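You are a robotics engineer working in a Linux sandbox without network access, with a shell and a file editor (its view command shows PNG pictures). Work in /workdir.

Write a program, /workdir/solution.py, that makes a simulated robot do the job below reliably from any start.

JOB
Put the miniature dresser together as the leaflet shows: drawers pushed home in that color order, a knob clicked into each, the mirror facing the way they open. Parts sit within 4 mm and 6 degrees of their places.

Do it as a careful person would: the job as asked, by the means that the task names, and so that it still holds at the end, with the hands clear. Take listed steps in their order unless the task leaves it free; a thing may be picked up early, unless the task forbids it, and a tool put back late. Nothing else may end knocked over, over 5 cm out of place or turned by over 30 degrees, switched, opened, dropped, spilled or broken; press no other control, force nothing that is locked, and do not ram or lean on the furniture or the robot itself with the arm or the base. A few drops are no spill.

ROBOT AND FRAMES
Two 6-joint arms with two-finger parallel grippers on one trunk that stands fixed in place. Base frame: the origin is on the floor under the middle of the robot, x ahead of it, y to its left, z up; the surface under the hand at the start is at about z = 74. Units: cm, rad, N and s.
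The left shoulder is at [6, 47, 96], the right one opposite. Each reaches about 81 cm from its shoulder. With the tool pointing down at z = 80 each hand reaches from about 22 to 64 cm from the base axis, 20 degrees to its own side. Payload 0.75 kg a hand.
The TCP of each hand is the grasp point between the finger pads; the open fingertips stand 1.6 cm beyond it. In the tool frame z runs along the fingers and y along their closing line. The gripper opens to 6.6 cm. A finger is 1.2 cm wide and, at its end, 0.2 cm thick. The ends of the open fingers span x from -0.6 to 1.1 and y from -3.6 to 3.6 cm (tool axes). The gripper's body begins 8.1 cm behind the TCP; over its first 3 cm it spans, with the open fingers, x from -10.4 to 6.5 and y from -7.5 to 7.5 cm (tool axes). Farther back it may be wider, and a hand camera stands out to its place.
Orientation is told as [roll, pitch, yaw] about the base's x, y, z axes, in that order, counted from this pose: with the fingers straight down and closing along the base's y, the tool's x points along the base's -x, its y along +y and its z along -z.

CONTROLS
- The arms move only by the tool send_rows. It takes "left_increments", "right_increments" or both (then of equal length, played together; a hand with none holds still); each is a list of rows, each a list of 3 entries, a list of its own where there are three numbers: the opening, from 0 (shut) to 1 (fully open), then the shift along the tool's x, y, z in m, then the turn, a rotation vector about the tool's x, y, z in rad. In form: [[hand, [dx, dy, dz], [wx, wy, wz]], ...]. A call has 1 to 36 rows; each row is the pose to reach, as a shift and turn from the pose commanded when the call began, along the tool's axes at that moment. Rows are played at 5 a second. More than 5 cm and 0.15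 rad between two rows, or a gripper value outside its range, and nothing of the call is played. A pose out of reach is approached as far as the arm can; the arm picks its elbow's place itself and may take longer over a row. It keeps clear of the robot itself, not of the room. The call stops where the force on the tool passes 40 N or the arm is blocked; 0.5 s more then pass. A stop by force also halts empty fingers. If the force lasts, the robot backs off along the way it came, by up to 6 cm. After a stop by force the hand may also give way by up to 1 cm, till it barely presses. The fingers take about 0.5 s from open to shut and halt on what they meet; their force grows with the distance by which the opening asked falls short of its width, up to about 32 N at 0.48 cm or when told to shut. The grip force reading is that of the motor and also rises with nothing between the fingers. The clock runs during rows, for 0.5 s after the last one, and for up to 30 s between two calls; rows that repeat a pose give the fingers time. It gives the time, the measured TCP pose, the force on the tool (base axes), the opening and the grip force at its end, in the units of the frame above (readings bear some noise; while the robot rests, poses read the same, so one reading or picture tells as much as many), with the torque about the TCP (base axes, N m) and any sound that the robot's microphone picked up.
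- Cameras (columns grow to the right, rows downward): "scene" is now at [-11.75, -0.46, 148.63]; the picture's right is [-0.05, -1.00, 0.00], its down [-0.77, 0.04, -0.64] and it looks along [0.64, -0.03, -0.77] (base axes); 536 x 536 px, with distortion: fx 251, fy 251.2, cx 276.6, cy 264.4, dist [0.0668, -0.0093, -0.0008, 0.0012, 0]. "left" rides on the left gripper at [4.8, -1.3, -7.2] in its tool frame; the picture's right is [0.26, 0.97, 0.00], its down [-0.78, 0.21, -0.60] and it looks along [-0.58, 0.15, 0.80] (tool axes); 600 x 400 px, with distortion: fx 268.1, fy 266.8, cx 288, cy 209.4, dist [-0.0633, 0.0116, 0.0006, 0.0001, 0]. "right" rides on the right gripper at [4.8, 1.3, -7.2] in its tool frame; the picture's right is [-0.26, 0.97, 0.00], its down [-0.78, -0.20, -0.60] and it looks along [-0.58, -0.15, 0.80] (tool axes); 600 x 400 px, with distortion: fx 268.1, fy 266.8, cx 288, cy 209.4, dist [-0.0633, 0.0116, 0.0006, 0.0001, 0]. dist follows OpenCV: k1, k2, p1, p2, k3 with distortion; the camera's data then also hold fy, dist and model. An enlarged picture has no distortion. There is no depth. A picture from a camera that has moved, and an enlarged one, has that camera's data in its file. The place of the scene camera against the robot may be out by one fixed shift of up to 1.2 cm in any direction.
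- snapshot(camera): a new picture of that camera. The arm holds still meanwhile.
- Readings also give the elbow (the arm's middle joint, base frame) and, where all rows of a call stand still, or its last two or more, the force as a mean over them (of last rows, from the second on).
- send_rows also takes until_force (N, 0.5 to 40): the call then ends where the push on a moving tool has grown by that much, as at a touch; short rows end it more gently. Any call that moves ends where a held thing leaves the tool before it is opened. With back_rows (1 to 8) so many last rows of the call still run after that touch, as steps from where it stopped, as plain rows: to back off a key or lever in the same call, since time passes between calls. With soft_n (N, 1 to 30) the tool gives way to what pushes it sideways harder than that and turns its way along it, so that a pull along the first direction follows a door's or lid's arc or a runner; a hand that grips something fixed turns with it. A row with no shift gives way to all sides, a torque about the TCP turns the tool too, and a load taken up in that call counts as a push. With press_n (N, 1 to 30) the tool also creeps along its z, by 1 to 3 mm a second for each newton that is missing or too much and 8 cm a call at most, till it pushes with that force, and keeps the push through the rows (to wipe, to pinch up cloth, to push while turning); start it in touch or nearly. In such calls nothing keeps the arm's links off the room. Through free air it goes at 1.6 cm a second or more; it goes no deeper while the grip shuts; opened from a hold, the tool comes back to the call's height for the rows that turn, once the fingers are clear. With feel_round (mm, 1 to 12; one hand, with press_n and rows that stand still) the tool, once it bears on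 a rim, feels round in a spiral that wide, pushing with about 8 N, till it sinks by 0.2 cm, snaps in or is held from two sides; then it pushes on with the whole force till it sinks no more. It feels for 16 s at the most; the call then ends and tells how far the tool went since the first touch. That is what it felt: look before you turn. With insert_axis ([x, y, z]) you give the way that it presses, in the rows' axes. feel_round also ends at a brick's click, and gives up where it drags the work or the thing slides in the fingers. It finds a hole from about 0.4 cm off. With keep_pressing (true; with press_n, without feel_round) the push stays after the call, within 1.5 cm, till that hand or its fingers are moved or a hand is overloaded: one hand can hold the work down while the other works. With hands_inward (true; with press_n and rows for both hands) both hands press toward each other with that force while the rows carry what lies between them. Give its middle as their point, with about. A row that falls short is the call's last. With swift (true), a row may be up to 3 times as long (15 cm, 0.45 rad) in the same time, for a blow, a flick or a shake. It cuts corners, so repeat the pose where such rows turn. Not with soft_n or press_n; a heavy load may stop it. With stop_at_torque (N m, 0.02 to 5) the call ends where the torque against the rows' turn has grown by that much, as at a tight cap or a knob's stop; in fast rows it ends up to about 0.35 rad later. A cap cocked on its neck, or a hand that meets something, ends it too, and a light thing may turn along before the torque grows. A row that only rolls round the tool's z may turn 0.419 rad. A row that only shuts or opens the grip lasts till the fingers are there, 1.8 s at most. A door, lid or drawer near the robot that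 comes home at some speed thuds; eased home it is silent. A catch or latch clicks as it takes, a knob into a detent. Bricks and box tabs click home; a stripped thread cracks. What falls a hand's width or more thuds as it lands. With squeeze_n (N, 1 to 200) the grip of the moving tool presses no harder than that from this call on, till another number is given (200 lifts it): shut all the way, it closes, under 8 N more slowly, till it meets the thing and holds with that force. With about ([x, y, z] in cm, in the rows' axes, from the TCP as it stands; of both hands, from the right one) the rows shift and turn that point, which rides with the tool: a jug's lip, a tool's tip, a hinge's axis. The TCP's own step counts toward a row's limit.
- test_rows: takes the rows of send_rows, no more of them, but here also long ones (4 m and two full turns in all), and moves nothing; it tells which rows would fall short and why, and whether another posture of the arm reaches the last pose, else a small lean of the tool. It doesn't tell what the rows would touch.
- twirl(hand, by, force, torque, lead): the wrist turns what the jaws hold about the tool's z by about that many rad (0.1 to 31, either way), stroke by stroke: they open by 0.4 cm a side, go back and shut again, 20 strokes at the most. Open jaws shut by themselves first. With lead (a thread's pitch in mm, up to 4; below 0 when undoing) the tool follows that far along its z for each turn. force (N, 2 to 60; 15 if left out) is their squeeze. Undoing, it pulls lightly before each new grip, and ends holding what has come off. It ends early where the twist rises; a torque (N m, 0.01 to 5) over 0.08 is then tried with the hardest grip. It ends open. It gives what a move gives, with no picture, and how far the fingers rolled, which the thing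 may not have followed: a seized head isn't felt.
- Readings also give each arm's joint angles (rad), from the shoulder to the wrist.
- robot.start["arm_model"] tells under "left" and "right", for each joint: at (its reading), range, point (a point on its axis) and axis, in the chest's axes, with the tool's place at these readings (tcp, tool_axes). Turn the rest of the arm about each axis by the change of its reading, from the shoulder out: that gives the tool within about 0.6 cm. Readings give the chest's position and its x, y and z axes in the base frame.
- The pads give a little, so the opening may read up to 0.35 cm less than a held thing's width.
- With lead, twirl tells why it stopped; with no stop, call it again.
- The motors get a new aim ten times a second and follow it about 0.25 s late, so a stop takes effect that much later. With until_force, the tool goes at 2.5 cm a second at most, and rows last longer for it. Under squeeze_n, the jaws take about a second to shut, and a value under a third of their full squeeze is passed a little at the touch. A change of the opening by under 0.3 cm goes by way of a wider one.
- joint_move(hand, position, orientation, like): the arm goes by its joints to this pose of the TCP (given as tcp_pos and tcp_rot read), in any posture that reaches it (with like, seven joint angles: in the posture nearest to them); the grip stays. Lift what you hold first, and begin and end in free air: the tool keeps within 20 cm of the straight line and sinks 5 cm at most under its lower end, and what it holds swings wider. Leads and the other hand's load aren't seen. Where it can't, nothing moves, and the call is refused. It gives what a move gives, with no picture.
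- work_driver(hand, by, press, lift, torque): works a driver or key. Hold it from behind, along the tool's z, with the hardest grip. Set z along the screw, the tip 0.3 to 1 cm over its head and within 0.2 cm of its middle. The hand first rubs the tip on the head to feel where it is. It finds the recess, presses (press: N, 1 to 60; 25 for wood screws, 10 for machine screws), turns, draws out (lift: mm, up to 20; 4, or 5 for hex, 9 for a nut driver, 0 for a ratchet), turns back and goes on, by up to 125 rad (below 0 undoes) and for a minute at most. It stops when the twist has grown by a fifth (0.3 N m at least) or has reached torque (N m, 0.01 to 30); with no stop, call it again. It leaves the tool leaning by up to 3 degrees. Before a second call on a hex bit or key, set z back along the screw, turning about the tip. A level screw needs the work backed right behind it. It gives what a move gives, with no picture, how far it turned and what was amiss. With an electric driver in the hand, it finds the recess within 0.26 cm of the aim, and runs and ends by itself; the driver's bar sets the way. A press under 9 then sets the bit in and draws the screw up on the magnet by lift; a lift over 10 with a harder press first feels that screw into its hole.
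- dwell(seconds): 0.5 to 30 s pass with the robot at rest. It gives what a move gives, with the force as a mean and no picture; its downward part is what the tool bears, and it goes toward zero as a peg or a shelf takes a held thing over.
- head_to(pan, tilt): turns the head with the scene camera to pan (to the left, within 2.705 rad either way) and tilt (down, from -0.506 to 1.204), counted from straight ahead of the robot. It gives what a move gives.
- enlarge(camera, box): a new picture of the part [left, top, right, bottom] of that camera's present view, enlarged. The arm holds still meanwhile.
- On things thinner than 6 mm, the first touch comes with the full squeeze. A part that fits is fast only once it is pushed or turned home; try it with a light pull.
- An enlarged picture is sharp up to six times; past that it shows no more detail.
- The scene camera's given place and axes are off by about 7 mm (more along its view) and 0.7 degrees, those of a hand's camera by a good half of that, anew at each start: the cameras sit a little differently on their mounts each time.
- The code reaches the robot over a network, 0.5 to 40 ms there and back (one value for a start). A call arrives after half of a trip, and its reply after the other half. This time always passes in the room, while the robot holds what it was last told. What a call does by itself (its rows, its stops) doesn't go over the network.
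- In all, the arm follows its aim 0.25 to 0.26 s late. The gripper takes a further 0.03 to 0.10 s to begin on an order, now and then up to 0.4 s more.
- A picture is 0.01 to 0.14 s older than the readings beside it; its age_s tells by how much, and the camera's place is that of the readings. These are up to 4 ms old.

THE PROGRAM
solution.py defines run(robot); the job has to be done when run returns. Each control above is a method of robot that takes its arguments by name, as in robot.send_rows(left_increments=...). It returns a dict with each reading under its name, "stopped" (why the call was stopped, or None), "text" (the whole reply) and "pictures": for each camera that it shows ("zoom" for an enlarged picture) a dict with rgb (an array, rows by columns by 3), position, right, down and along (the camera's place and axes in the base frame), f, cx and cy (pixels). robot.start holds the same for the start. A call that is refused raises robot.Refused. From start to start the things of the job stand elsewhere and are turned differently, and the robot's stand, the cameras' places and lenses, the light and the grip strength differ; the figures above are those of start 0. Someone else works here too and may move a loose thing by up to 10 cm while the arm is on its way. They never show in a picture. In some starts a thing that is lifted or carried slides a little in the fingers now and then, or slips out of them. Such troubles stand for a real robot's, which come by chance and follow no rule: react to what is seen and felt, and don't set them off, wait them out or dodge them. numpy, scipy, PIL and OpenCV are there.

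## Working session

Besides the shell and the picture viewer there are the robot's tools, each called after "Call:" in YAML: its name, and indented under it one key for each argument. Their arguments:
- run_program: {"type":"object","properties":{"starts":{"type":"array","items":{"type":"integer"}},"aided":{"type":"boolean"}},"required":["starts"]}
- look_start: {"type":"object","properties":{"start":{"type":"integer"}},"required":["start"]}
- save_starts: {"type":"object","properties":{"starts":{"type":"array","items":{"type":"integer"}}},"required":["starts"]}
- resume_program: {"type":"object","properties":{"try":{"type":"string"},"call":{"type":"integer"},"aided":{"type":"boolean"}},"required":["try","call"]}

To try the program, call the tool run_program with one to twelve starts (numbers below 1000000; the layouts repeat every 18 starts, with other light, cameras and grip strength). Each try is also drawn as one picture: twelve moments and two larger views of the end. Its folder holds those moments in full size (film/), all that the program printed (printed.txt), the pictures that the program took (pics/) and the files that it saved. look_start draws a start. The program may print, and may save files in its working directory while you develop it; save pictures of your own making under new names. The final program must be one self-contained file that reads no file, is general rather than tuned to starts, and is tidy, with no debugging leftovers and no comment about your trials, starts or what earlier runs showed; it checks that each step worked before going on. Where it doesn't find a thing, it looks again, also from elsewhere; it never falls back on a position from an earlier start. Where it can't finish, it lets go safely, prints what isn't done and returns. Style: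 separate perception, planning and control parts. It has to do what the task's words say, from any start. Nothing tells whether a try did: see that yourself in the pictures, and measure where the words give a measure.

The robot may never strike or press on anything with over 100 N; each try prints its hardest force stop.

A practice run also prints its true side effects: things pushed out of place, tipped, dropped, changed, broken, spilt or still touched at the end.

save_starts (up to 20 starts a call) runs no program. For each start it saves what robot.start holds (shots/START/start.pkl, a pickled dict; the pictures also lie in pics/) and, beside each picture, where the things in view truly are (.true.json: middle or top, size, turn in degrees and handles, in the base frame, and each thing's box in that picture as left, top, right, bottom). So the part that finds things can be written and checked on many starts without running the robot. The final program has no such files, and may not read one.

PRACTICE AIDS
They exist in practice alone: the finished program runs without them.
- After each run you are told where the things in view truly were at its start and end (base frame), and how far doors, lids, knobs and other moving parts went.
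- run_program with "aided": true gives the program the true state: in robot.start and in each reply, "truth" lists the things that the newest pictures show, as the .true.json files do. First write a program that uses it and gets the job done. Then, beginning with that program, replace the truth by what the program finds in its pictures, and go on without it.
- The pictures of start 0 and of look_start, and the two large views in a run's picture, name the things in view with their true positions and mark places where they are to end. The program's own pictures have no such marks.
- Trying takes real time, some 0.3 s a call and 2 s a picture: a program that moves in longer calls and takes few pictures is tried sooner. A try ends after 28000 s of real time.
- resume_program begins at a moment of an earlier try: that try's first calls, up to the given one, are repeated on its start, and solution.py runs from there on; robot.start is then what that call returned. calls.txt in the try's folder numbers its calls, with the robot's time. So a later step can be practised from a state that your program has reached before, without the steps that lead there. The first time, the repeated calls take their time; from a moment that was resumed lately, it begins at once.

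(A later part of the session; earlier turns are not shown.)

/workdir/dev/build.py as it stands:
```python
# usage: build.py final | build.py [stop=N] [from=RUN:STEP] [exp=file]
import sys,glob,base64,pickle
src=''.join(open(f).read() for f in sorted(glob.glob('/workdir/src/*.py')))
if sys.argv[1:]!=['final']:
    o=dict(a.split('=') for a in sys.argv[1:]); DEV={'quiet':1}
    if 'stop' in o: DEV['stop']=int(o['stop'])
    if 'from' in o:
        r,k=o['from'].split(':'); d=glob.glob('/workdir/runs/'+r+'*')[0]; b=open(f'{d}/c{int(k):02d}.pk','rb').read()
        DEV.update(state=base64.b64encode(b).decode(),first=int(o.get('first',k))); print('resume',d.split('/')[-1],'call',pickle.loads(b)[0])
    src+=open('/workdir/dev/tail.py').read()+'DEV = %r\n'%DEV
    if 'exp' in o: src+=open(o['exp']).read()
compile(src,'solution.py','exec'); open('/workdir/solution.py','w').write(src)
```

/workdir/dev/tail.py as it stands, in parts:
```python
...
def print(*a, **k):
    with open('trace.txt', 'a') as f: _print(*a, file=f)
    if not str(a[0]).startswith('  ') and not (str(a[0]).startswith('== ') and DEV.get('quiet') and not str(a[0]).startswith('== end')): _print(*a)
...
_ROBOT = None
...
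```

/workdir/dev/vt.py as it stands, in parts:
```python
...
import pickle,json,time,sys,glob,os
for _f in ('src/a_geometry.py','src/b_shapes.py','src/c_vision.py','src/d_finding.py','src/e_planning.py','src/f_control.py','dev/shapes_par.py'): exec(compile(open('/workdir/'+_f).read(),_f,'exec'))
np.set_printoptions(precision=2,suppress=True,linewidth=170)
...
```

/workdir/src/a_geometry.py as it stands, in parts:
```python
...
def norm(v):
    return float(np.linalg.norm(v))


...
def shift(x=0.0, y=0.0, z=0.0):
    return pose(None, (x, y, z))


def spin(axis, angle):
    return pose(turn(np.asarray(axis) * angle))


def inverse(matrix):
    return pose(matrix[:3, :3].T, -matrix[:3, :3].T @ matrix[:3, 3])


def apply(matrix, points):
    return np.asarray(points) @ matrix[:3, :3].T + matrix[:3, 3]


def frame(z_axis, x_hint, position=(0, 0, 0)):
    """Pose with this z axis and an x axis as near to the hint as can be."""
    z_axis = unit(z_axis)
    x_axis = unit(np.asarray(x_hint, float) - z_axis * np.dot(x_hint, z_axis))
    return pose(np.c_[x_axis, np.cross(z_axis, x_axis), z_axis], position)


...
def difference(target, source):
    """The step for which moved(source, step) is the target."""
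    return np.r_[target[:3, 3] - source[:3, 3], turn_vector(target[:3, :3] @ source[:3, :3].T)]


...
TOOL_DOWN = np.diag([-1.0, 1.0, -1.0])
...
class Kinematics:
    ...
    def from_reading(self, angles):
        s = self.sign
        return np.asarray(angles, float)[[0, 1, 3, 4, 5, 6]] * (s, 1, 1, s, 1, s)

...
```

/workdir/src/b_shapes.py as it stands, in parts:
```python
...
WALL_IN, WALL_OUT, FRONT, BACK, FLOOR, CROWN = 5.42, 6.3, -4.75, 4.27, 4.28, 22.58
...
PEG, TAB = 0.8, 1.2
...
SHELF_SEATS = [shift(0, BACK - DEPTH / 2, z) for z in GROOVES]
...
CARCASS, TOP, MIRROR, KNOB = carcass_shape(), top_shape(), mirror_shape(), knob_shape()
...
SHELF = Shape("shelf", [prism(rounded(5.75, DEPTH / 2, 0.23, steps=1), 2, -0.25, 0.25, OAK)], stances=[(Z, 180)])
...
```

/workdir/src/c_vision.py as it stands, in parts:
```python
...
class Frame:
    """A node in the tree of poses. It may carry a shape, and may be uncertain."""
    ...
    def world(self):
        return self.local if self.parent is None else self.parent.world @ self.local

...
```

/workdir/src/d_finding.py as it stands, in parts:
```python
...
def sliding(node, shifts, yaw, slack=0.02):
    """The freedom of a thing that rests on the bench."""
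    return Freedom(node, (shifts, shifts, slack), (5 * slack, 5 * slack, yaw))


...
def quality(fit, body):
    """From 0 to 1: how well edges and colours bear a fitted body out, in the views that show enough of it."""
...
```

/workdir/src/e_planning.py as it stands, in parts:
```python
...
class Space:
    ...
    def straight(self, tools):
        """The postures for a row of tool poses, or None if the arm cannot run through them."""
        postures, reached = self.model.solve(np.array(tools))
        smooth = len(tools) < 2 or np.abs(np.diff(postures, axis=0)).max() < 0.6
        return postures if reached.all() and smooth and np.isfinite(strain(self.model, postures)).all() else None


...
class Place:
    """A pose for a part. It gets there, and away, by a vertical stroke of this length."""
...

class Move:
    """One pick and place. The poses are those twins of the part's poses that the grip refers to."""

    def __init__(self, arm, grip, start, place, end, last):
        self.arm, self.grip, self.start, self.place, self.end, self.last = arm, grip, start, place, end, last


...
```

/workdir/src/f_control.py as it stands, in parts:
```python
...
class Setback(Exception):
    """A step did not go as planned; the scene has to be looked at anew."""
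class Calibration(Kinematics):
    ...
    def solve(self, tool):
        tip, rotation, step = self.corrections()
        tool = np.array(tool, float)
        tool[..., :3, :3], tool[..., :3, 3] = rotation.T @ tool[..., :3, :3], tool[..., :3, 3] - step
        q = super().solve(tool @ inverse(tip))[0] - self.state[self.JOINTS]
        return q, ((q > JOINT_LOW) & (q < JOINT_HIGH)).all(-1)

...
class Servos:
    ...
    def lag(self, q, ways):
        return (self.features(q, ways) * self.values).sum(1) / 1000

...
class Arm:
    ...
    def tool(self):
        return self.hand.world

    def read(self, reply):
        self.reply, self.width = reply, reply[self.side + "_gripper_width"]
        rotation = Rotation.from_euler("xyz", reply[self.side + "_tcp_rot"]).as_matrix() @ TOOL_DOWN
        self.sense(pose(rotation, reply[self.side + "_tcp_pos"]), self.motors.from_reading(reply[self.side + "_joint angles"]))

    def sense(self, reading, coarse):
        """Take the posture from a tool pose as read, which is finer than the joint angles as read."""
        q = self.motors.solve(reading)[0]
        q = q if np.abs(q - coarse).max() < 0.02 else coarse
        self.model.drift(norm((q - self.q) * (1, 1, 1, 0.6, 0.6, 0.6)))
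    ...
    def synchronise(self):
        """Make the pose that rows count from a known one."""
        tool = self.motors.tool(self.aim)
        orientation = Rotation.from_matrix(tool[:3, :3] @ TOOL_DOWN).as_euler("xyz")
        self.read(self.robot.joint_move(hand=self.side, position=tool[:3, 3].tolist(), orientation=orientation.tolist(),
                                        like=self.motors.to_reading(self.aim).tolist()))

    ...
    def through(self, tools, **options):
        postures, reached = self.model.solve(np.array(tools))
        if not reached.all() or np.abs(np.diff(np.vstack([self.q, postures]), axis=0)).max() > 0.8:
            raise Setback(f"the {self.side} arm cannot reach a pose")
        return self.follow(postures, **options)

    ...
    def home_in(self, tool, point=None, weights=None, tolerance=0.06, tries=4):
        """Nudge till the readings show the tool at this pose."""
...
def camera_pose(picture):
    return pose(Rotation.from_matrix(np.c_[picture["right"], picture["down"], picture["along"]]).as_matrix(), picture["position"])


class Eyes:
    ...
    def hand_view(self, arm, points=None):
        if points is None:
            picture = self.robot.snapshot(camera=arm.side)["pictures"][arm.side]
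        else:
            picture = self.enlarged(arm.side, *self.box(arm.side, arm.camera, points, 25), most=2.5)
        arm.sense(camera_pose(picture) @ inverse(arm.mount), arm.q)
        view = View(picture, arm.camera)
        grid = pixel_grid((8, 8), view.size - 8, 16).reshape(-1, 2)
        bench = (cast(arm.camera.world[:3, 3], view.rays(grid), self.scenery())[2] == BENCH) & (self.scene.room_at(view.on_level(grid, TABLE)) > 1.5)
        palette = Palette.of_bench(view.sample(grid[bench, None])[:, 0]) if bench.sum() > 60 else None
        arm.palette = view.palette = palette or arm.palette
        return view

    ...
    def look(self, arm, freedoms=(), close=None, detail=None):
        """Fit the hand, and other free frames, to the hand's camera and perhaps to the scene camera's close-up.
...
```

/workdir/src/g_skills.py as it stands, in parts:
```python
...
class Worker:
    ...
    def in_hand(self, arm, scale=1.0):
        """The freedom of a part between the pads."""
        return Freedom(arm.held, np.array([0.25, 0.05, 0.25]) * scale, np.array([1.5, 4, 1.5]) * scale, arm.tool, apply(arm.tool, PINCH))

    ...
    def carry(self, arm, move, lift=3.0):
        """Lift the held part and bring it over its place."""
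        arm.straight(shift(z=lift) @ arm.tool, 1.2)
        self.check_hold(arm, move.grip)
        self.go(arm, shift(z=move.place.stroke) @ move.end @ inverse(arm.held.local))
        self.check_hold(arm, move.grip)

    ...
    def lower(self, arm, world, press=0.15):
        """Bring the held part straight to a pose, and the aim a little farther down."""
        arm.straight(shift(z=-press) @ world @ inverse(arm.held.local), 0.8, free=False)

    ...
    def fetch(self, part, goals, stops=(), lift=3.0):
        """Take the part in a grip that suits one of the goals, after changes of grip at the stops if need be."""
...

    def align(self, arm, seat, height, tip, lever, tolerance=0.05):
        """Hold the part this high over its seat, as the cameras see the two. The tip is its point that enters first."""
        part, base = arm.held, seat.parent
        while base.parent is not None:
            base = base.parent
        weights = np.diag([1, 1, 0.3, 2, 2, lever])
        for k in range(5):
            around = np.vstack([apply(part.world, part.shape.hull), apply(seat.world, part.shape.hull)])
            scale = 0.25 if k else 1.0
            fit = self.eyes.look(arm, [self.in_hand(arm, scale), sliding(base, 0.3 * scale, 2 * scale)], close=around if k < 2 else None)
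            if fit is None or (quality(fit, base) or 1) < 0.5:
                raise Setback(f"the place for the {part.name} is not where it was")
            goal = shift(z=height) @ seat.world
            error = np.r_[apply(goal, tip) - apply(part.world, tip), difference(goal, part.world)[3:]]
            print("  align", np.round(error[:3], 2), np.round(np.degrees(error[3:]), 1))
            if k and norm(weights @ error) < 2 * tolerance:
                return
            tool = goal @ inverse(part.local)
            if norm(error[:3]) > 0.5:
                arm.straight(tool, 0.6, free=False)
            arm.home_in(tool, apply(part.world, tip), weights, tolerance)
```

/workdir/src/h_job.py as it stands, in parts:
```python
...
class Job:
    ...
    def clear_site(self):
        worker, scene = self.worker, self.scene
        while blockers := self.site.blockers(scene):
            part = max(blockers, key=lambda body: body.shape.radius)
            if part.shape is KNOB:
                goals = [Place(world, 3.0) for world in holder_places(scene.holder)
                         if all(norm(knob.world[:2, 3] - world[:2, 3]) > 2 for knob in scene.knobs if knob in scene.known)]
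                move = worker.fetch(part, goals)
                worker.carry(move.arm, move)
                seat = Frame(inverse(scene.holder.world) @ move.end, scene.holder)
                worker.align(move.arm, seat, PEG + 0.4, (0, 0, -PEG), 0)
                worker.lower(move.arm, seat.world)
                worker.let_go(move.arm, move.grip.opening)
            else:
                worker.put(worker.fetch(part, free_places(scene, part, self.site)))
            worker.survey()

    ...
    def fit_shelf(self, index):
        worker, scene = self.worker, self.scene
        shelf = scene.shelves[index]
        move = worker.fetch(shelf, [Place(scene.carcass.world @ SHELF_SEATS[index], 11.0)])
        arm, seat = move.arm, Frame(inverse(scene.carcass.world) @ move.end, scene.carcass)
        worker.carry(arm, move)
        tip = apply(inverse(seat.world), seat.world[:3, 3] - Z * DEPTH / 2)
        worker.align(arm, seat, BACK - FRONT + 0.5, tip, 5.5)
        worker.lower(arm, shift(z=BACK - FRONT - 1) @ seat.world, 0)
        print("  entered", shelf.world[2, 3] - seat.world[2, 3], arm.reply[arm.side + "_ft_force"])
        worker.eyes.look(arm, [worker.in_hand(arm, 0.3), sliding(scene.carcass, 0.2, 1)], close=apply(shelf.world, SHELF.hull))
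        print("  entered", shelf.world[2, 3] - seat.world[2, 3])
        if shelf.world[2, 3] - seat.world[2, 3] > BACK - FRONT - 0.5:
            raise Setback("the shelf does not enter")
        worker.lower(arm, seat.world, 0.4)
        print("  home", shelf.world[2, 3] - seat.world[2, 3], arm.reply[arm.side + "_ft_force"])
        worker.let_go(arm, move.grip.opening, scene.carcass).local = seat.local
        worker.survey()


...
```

View /workdir/v/a.png

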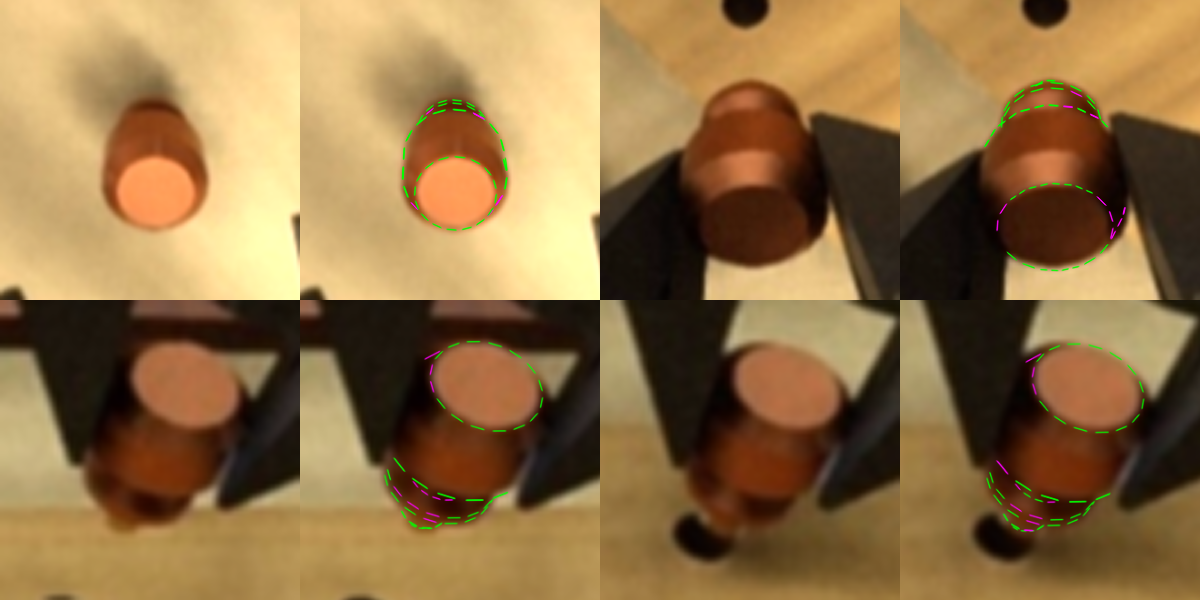

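```bash
cd /workdir; python - <<'E'
s=open('src/f_control.py').read()
s=s.replace("        arm.sense(camera_pose(picture) @ inverse(arm.mount), arm.q)\n","")
s=s.replace('''        rotation = Rotation.from_euler("xyz", reply[self.side + "_tcp_rot"]).as_matrix() @ TOOL_DOWN
        self.sense(pose(rotation, reply[self.side + "_tcp_pos"]), self.motors.from_reading(reply[self.side + "_joint angles"]))

    def sense(self, reading, coarse):
        """Take the posture from a tool pose as read, which is finer than the joint angles as read."""
        q = self.motors.solve(reading)[0]
''','''        rotation = Rotation.from_euler("xyz", reply[self.side + "_tcp_rot"]).as_matrix() @ TOOL_DOWN
        q, coarse = self.motors.solve(pose(rotation, reply[self.side + "_tcp_pos"]))[0], self.motors.from_reading(reply[self.side + "_joint angles"])
''')
s=s.replace('''    def read(self, reply):
''','''    def read(self, reply):
        """Take the posture from the tool pose as read, which is finer than the joint angles as read."""
''')
open('src/f_control.py','w').write(s)
s=open('src/e_planning.py').read()
s=s.replace('''class Move:
''','''class Seat:
    """Where a part is to sit in another, reached from above. `depth` is the way from the first touch to there."""

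    def __init__(self, base, world, shape, depth):
        self.frame, self.depth, self.base = Frame(inverse(base.world) @ world, base), depth, base
        while self.base.parent is not None:
            self.base = self.base.parent
        out = np.rint(world[2, :3])
        self.tip = frame(out, X, out * (shape.hull @ out).min())

    def pose(self, height, x=0.0, y=0.0, yaw=0.0, tilt=0.0):
        """The part's pose with its tip this high over the seat; x runs along the part's width."""
        return self.frame.world @ self.tip @ shift(x, y, height) @ spin(Z, yaw) @ spin(Y, tilt) @ inverse(self.tip)

    def offset(self, part):
        """Shift and turn of a part's tip from its seated pose."""
        return difference(inverse(self.frame.world @ self.tip) @ part.world @ self.tip, np.eye(4))


class Move:
''')
open('src/e_planning.py','w').write(s)
s=open('src/g_skills.py').read()
s=s[:s.index("    def align(")]+'''    def sight_seat(self, arm, seat, scale=1.0, close=True):
        """Measure the held part against its seat."""
        part = arm.held
        around = np.vstack([apply(world, part.shape.hull) for world in (part.world, seat.pose(0))])
        fit = self.eyes.look(arm, [self.in_hand(arm, scale), sliding(seat.base, 0.3 * scale, 2 * scale)], around if close else None)
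        if fit is None or (quality(fit, seat.base) or 1) < 0.5:
            raise Setback(f"the place for the {part.name} is not where it was")
        print("  offset", seat.offset(part) * [1, 1, 1, 57, 57, 57])
        return seat.offset(part)

    def align(self, arm, seat, lever, tolerance=0.08, **offsets):
        """Hold the part just over the mouth of its seat. An error in yaw counts by the lever's length."""
        part, weights = arm.held, np.diag([1, 1, 0.5, 2, 2, lever])
        for k in range(3):
            self.sight_seat(arm, seat, 0.3 if k else 1.0)
            goal = seat.pose(**offsets)
            error = difference(goal @ seat.tip, part.world @ seat.tip)
            if norm(error[:3]) > 0.5:
                arm.straight(goal @ inverse(part.local), 0.6, free=False)
            arm.home_in(goal @ inverse(part.local), (part.world @ seat.tip)[:3, 3], weights, tolerance)
            if norm(error[:3]) < 0.8:
                return

    def guide(self, arm, poses):
        """Lead the held part through these poses, in touch with other things."""
        return arm.through(np.array(poses) @ inverse(arm.held.local), free=False)
'''
open('src/g_skills.py','w').write(s)
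s=open('src/h_job.py').read()
s=s.replace('''                seat = Frame(inverse(scene.holder.world) @ move.end, scene.holder)
                worker.align(move.arm, seat, PEG + 0.4, (0, 0, -PEG), 0)
                worker.lower(move.arm, seat.world)
''','''                seat = Seat(scene.holder, move.end, KNOB, PEG)
                worker.align(move.arm, seat, 0.5, height=PEG + 0.3)
                worker.lower(move.arm, seat.pose(0))
''')
open('src/h_job.py','w').write(s)
E
cat > dev/x1.py <<'E'

def experiment(job):
    worker, scene = job.worker, job.scene
    shelf = scene.shelves[0]
    move = worker.fetch(shelf, [Place(scene.carcass.world @ SHELF_SEATS[0], 11.0)])
    arm = move.arm; seat = Seat(scene.carcass, move.end, SHELF, BACK - FRONT); D = seat.depth
    worker.carry(arm, move)
    def show(tag): print('  ', tag, 'read', seat.offset(shelf) * [1, 1, 1, 57, 57, 57], arm.reply[arm.side + '_ft_force'])
    tilt = np.radians(2.5)
    for k, method in enumerate('AABABA'):
        print('  -- method', method)
        if method == 'A':
            worker.align(arm, seat, 5.5, height=D + 0.6, x=-0.17, tilt=tilt); show('aligned')
            hs = np.r_[np.linspace(0.45, 0, 16), np.linspace(-0.05, -0.6, 18)]; xs = np.r_[[-0.17] * 16, [0.17] * 18]
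            worker.guide(arm, [seat.pose(D + h, x, 0, np.radians(1.5) * (1 if i % 4 < 2 else -1), tilt) for i, (h, x) in enumerate(zip(hs, xs))]); show('wiggled')
            worker.guide(arm, [seat.pose(D - h) for h in (0.7, 1.0, 1.4)]); show('down')
        else:
            worker.align(arm, seat, 5.5, height=D + 0.25, y=0.12); show('aligned')
            rows, _ = arm.rows([arm.aim] * 3)
            r = _ROBOT.send_rows(right_increments=rows, press_n=6, feel_round=3, insert_axis=(-arm.tool[2, :3]).tolist()); arm.read(r); show('felt')
            print('  ', r['t'], r['text'][:300].replace('\n', ' '))
        o = worker.sight_seat(arm, seat)
        print('RESULT', method, 'in' if o[2] < D - 0.8 else 'OUT')
        if method == 'B': arm.aim = arm.q + arm.servos.lag(arm.q, np.zeros(6))
        if k < 5:
            arm.straight(seat.pose(D + 1.5) @ inverse(shelf.local), 0.6, free=False)
            if method == 'B': arm.synchronise()
    if o[2] < D - 0.8:
        worker.guide(arm, [seat.pose(h) for h in np.arange(D - 2, -0.1, -0.7)] + [seat.pose(0)]); show('home')
        for p in (0.3, 0.7):
            worker.guide(arm, [seat.pose(-p)] * 2); show('press'); print('  ', arm.reply['text'][-200:].replace('\n', ' '))
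        worker.sight_seat(arm, seat)
        worker.guide(arm, [seat.pose(h) for h in (0, 0.5, 1, 1.5)]); show('pull')
        worker.sight_seat(arm, seat)
        print('  ', [(t['name'], t['centre'], t['tilt']) for t in _ROBOT.truth if 'shelf' in t['name'] or 'mini' in t['name']])
E
python dev/build.py from=011_start1:3 exp=dev/x1.py
```

```text
resume 011_start1 call 92
```

Call:
resume_program:
  try: "011_start1"
  call: 92
  aided: true

```text
start 1: the program ran to its end; ended at 243 s after 67 calls; force stops 0; side effects: mini shelf0 is still touched; picture: runs/012_start1/film.png
truly, at the start (base frame, cm): miniature dresser middle [49.8, -2.2, 85.7], turned -90.0 degrees; shelf board middle [40.0, -18.7, 78.6], turned -90.0 degrees; shelf board middle [46.0, -18.7, 78.6], turned -90.0 degrees; shelf board middle [52.0, -18.7, 78.6], turned -90.0 degrees; dresser top middle [49.4, -32.7, 75.2], turned -2.0 degrees; oval mirror middle [34.0, -18.7, 78.3], turned -90.0 degrees; blue drawer middle [40.3, 14.9, 78.4], turned -176.0 degrees; teal drawer middle [48.6, 23.1, 78.4], turned -8.0 degrees; green drawer middle [33.3, 26.4, 78.4], turned -172.0 degrees; cream drawer middle [53.3, 12.2, 78.4], turned -102.0 degrees; copper knob middle [27.9, -29.1, 75.4], turned 157.0 degrees; copper knob middle [36.3, -40.7, 75.4], turned -108.0 degrees; copper knob middle [36.4, -0.9, 75.4], turned -36.0 degrees; copper knob middle [29.0, -16.3, 75.4], turned 127.0 degrees; leaflet middle [64.1, 13.8, 99.5], turned -90.0 degrees; door key middle [36.3, 37.5, 77.5], turned -90.0 degrees
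truly, at the end (base frame, cm): miniature dresser middle [37.1, -1.7, 79.5], turned -91.0 degrees; shelf board middle [34.5, -1.1, 87.4], turned 90.0 degrees; shelf board middle [46.0, -18.7, 78.6], turned -90.0 degrees; shelf board middle [52.0, -18.7, 78.6], turned -90.0 degrees; dresser top middle [49.4, -32.7, 75.2], turned -2.0 degrees; oval mirror middle [34.0, -18.7, 78.3], turned -90.0 degrees; blue drawer middle [40.3, 14.9, 78.4], turned -176.0 degrees; teal drawer middle [48.6, 23.1, 78.4], turned -8.0 degrees; green drawer middle [33.3, 26.4, 78.4], turned -172.0 degrees; cream drawer middle [53.3, 12.2, 78.4], turned -102.0 degrees; copper knob middle [27.9, -29.1, 75.4], turned 157.0 degrees; copper knob middle [36.3, -40.7, 75.4], turned -108.0 degrees; copper knob middle [37.5, -30.8, 75.8], turned 55.0 degrees; copper knob middle [29.0, -16.3, 75.4], turned 127.0 degrees; leaflet middle [64.1, 13.8, 99.5], turned -90.0 degrees; door key middle [36.3, 37.5, 77.5], turned -90.0 degrees
RESULT A in
RESULT A in
RESULT B in
RESULT A in
Traceback (most recent call last):
  File "solution.py", line 2255, in run
    if 'experiment' in _G: return experiment(_JOB)
                                  ~~~~~~~~~~^^^^^^
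  File "solution.py", line 2287, in experiment
    o = worker.sight_seat(arm, seat)
  File "solution.py", line 2055, in sight_seat
    raise Setback(f"the place for the {part.name} is not where it was")
<run_path>.Setback: the place for the shelf is not where it was

== end #159 t=242 real=171
```

```bash
cd /workdir; cat runs/012*/trace.txt | grep -v look | cut -c1-330
```

```text
   plan shelf right last=True from [ 40. -19.  83.] along [ 0.   -0.17 -0.98] to [35. -4. 83.] along [-0.02  0.17 -0.99] cam [0.   0.99 0.17] 0.1s
   #99 fingers (0,) -> 0.40
  -- method A
  offset [-0.18  0.21 10.67 -0.07  0.3   0.32]
  offset [-0.21 -0.04  9.59  0.09  2.71  0.1 ]
   aligned read [-0.21 -0.04  9.59  0.09  2.71  0.1 ] [-7.3, -12.7, -2.6]
   wiggled read [ 0.09 -0.05  8.32  0.12  2.47  1.26] [0.2, 1.4, 3.1]
   down read [-0.06  0.07  7.11  0.27  0.41  0.19] [3.8, 4.8, 1.6]
  offset [-0.1   0.    7.13 -0.07  0.69 -0.09]
RESULT A in
  -- method A
  offset [ 0.06  0.07 10.51  0.24  0.2  -0.04]
  offset [-0.18 -0.01  9.6   0.13  2.82 -0.13]
   aligned read [-0.18 -0.01  9.6   0.13  2.82 -0.13] [-8.1, -12.5, -2.8]
   wiggled read [ 0.04 -0.05  8.39  0.21  2.43  1.33] [0.4, 1.4, 3.4]
   down read [-0.07  0.06  7.29  0.13  0.32  0.17] [1.4, 4.2, 2.0]
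  offset [-0.1   0.01  7.28 -0.17  0.51  0.05]
RESULT A in
  -- method B
  offset [ 0.09  0.06 10.51  0.26  0.01  0.04]
  offset [-0.07  0.1   9.15  0.18  0.01  0.  ]
   aligned read [-0.11  0.08  9.19 -0.04  0.03  0.08] [5.2, 5.6, -3.7]
   felt read [ 0.56 -0.19  2.75 -1.12 -1.49 -0.37] [0.8, -1.1, 3.2]
   212.6 t: 212.6 left_tcp_pos: [25.76, 41.11, 109.84] left_tcp_rot: [-0.003, 0.0, -0.003] left_ft_force: [-0.6, 0.3, -0.1] left_mean force: [-0.06, -0.09, -0.02] left_moment: [-0.01, 0.01, 0.01] left_gripper_width: 6.6 left_grip_force: 0.0 left_joint angles: [0.288, -0.496, 0.0, 1.913, 0.003, 1.724, 0.283] 
  offset [ 0.06 -0.04  2.76 -0.82 -1.25  0.1 ]
RESULT B in
  -- method A
  offset [ 0.19 -0.13 10.58 -0.1   0.17 -0.21]
  offset [-0.16 -0.04  9.51 -0.17  2.56 -0.12]
   aligned read [-0.16 -0.04  9.51 -0.17  2.56 -0.12] [-7.4, -12.7, -2.9]
   wiggled read [-0.08 -0.03  8.19  0.12  2.77  1.28] [-2.7, -3.4, 2.3]
   down read [-0.05  0.07  7.01  0.53  0.24  0.12] [5.1, 6.8, 2.0]
  offset [-0.1   0.02  7.01  0.2   0.57 -0.04]
RESULT A in
  -- method B
  offset [ 0.09 -0.18 10.5  -0.07  0.09  0.03]
  offset [-0.07  0.18  9.22  0.31 -0.09  0.06]
   aligned read [ 0.3  -0.05  9.28 -0.29 -0.85  0.1 ] [6.5, 9.8, -1.4]
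   #157 STOP stopped in row 3 (right hand): it sank and bears again, or is held from two sides; the commanded pose is now the measured one
   felt read [ 0.85 -0.28  8.14 -1.15 -2.41  0.25] [2.1, 2.2, 1.0]
   242.4 t: 242.4 left_tcp_pos: [25.76, 41.11, 109.84] left_tcp_rot: [-0.003, 0.0, -0.003] left_ft_force: [-0.1, -0.6, 0.2] left_mean force: [0.1, 0.04, -0.08] left_moment: [0.0, 0.01, 0.01] left_gripper_width: 6.6 left_grip_force: 0.0 left_joint angles: [0.288, -0.496, 0.0, 1.913, 0.003, 1.724, 0.283] left_
Traceback (most recent call last):
  File "solution.py", line 2255, in run
    if 'experiment' in _G: return experiment(_JOB)
                                  ~~~~~~~~~~^^^^^^
  File "solution.py", line 2287, in experiment
    o = worker.sight_seat(arm, seat)
  File "solution.py", line 2055, in sight_seat
    raise Setback(f"the place for the {part.name} is not where it was")
<run_path>.Setback: the place for the shelf is not where it was

== end #159 t=242 real=171
```

```bash
cd /workdir && wc -l src/*.py
```

```text
   177 src/a_geometry.py
   196 src/b_shapes.py
   430 src/c_vision.py
   318 src/d_finding.py
   389 src/e_planning.py
   351 src/f_control.py
   213 src/g_skills.py
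    71 src/h_job.py
  2145 total
```

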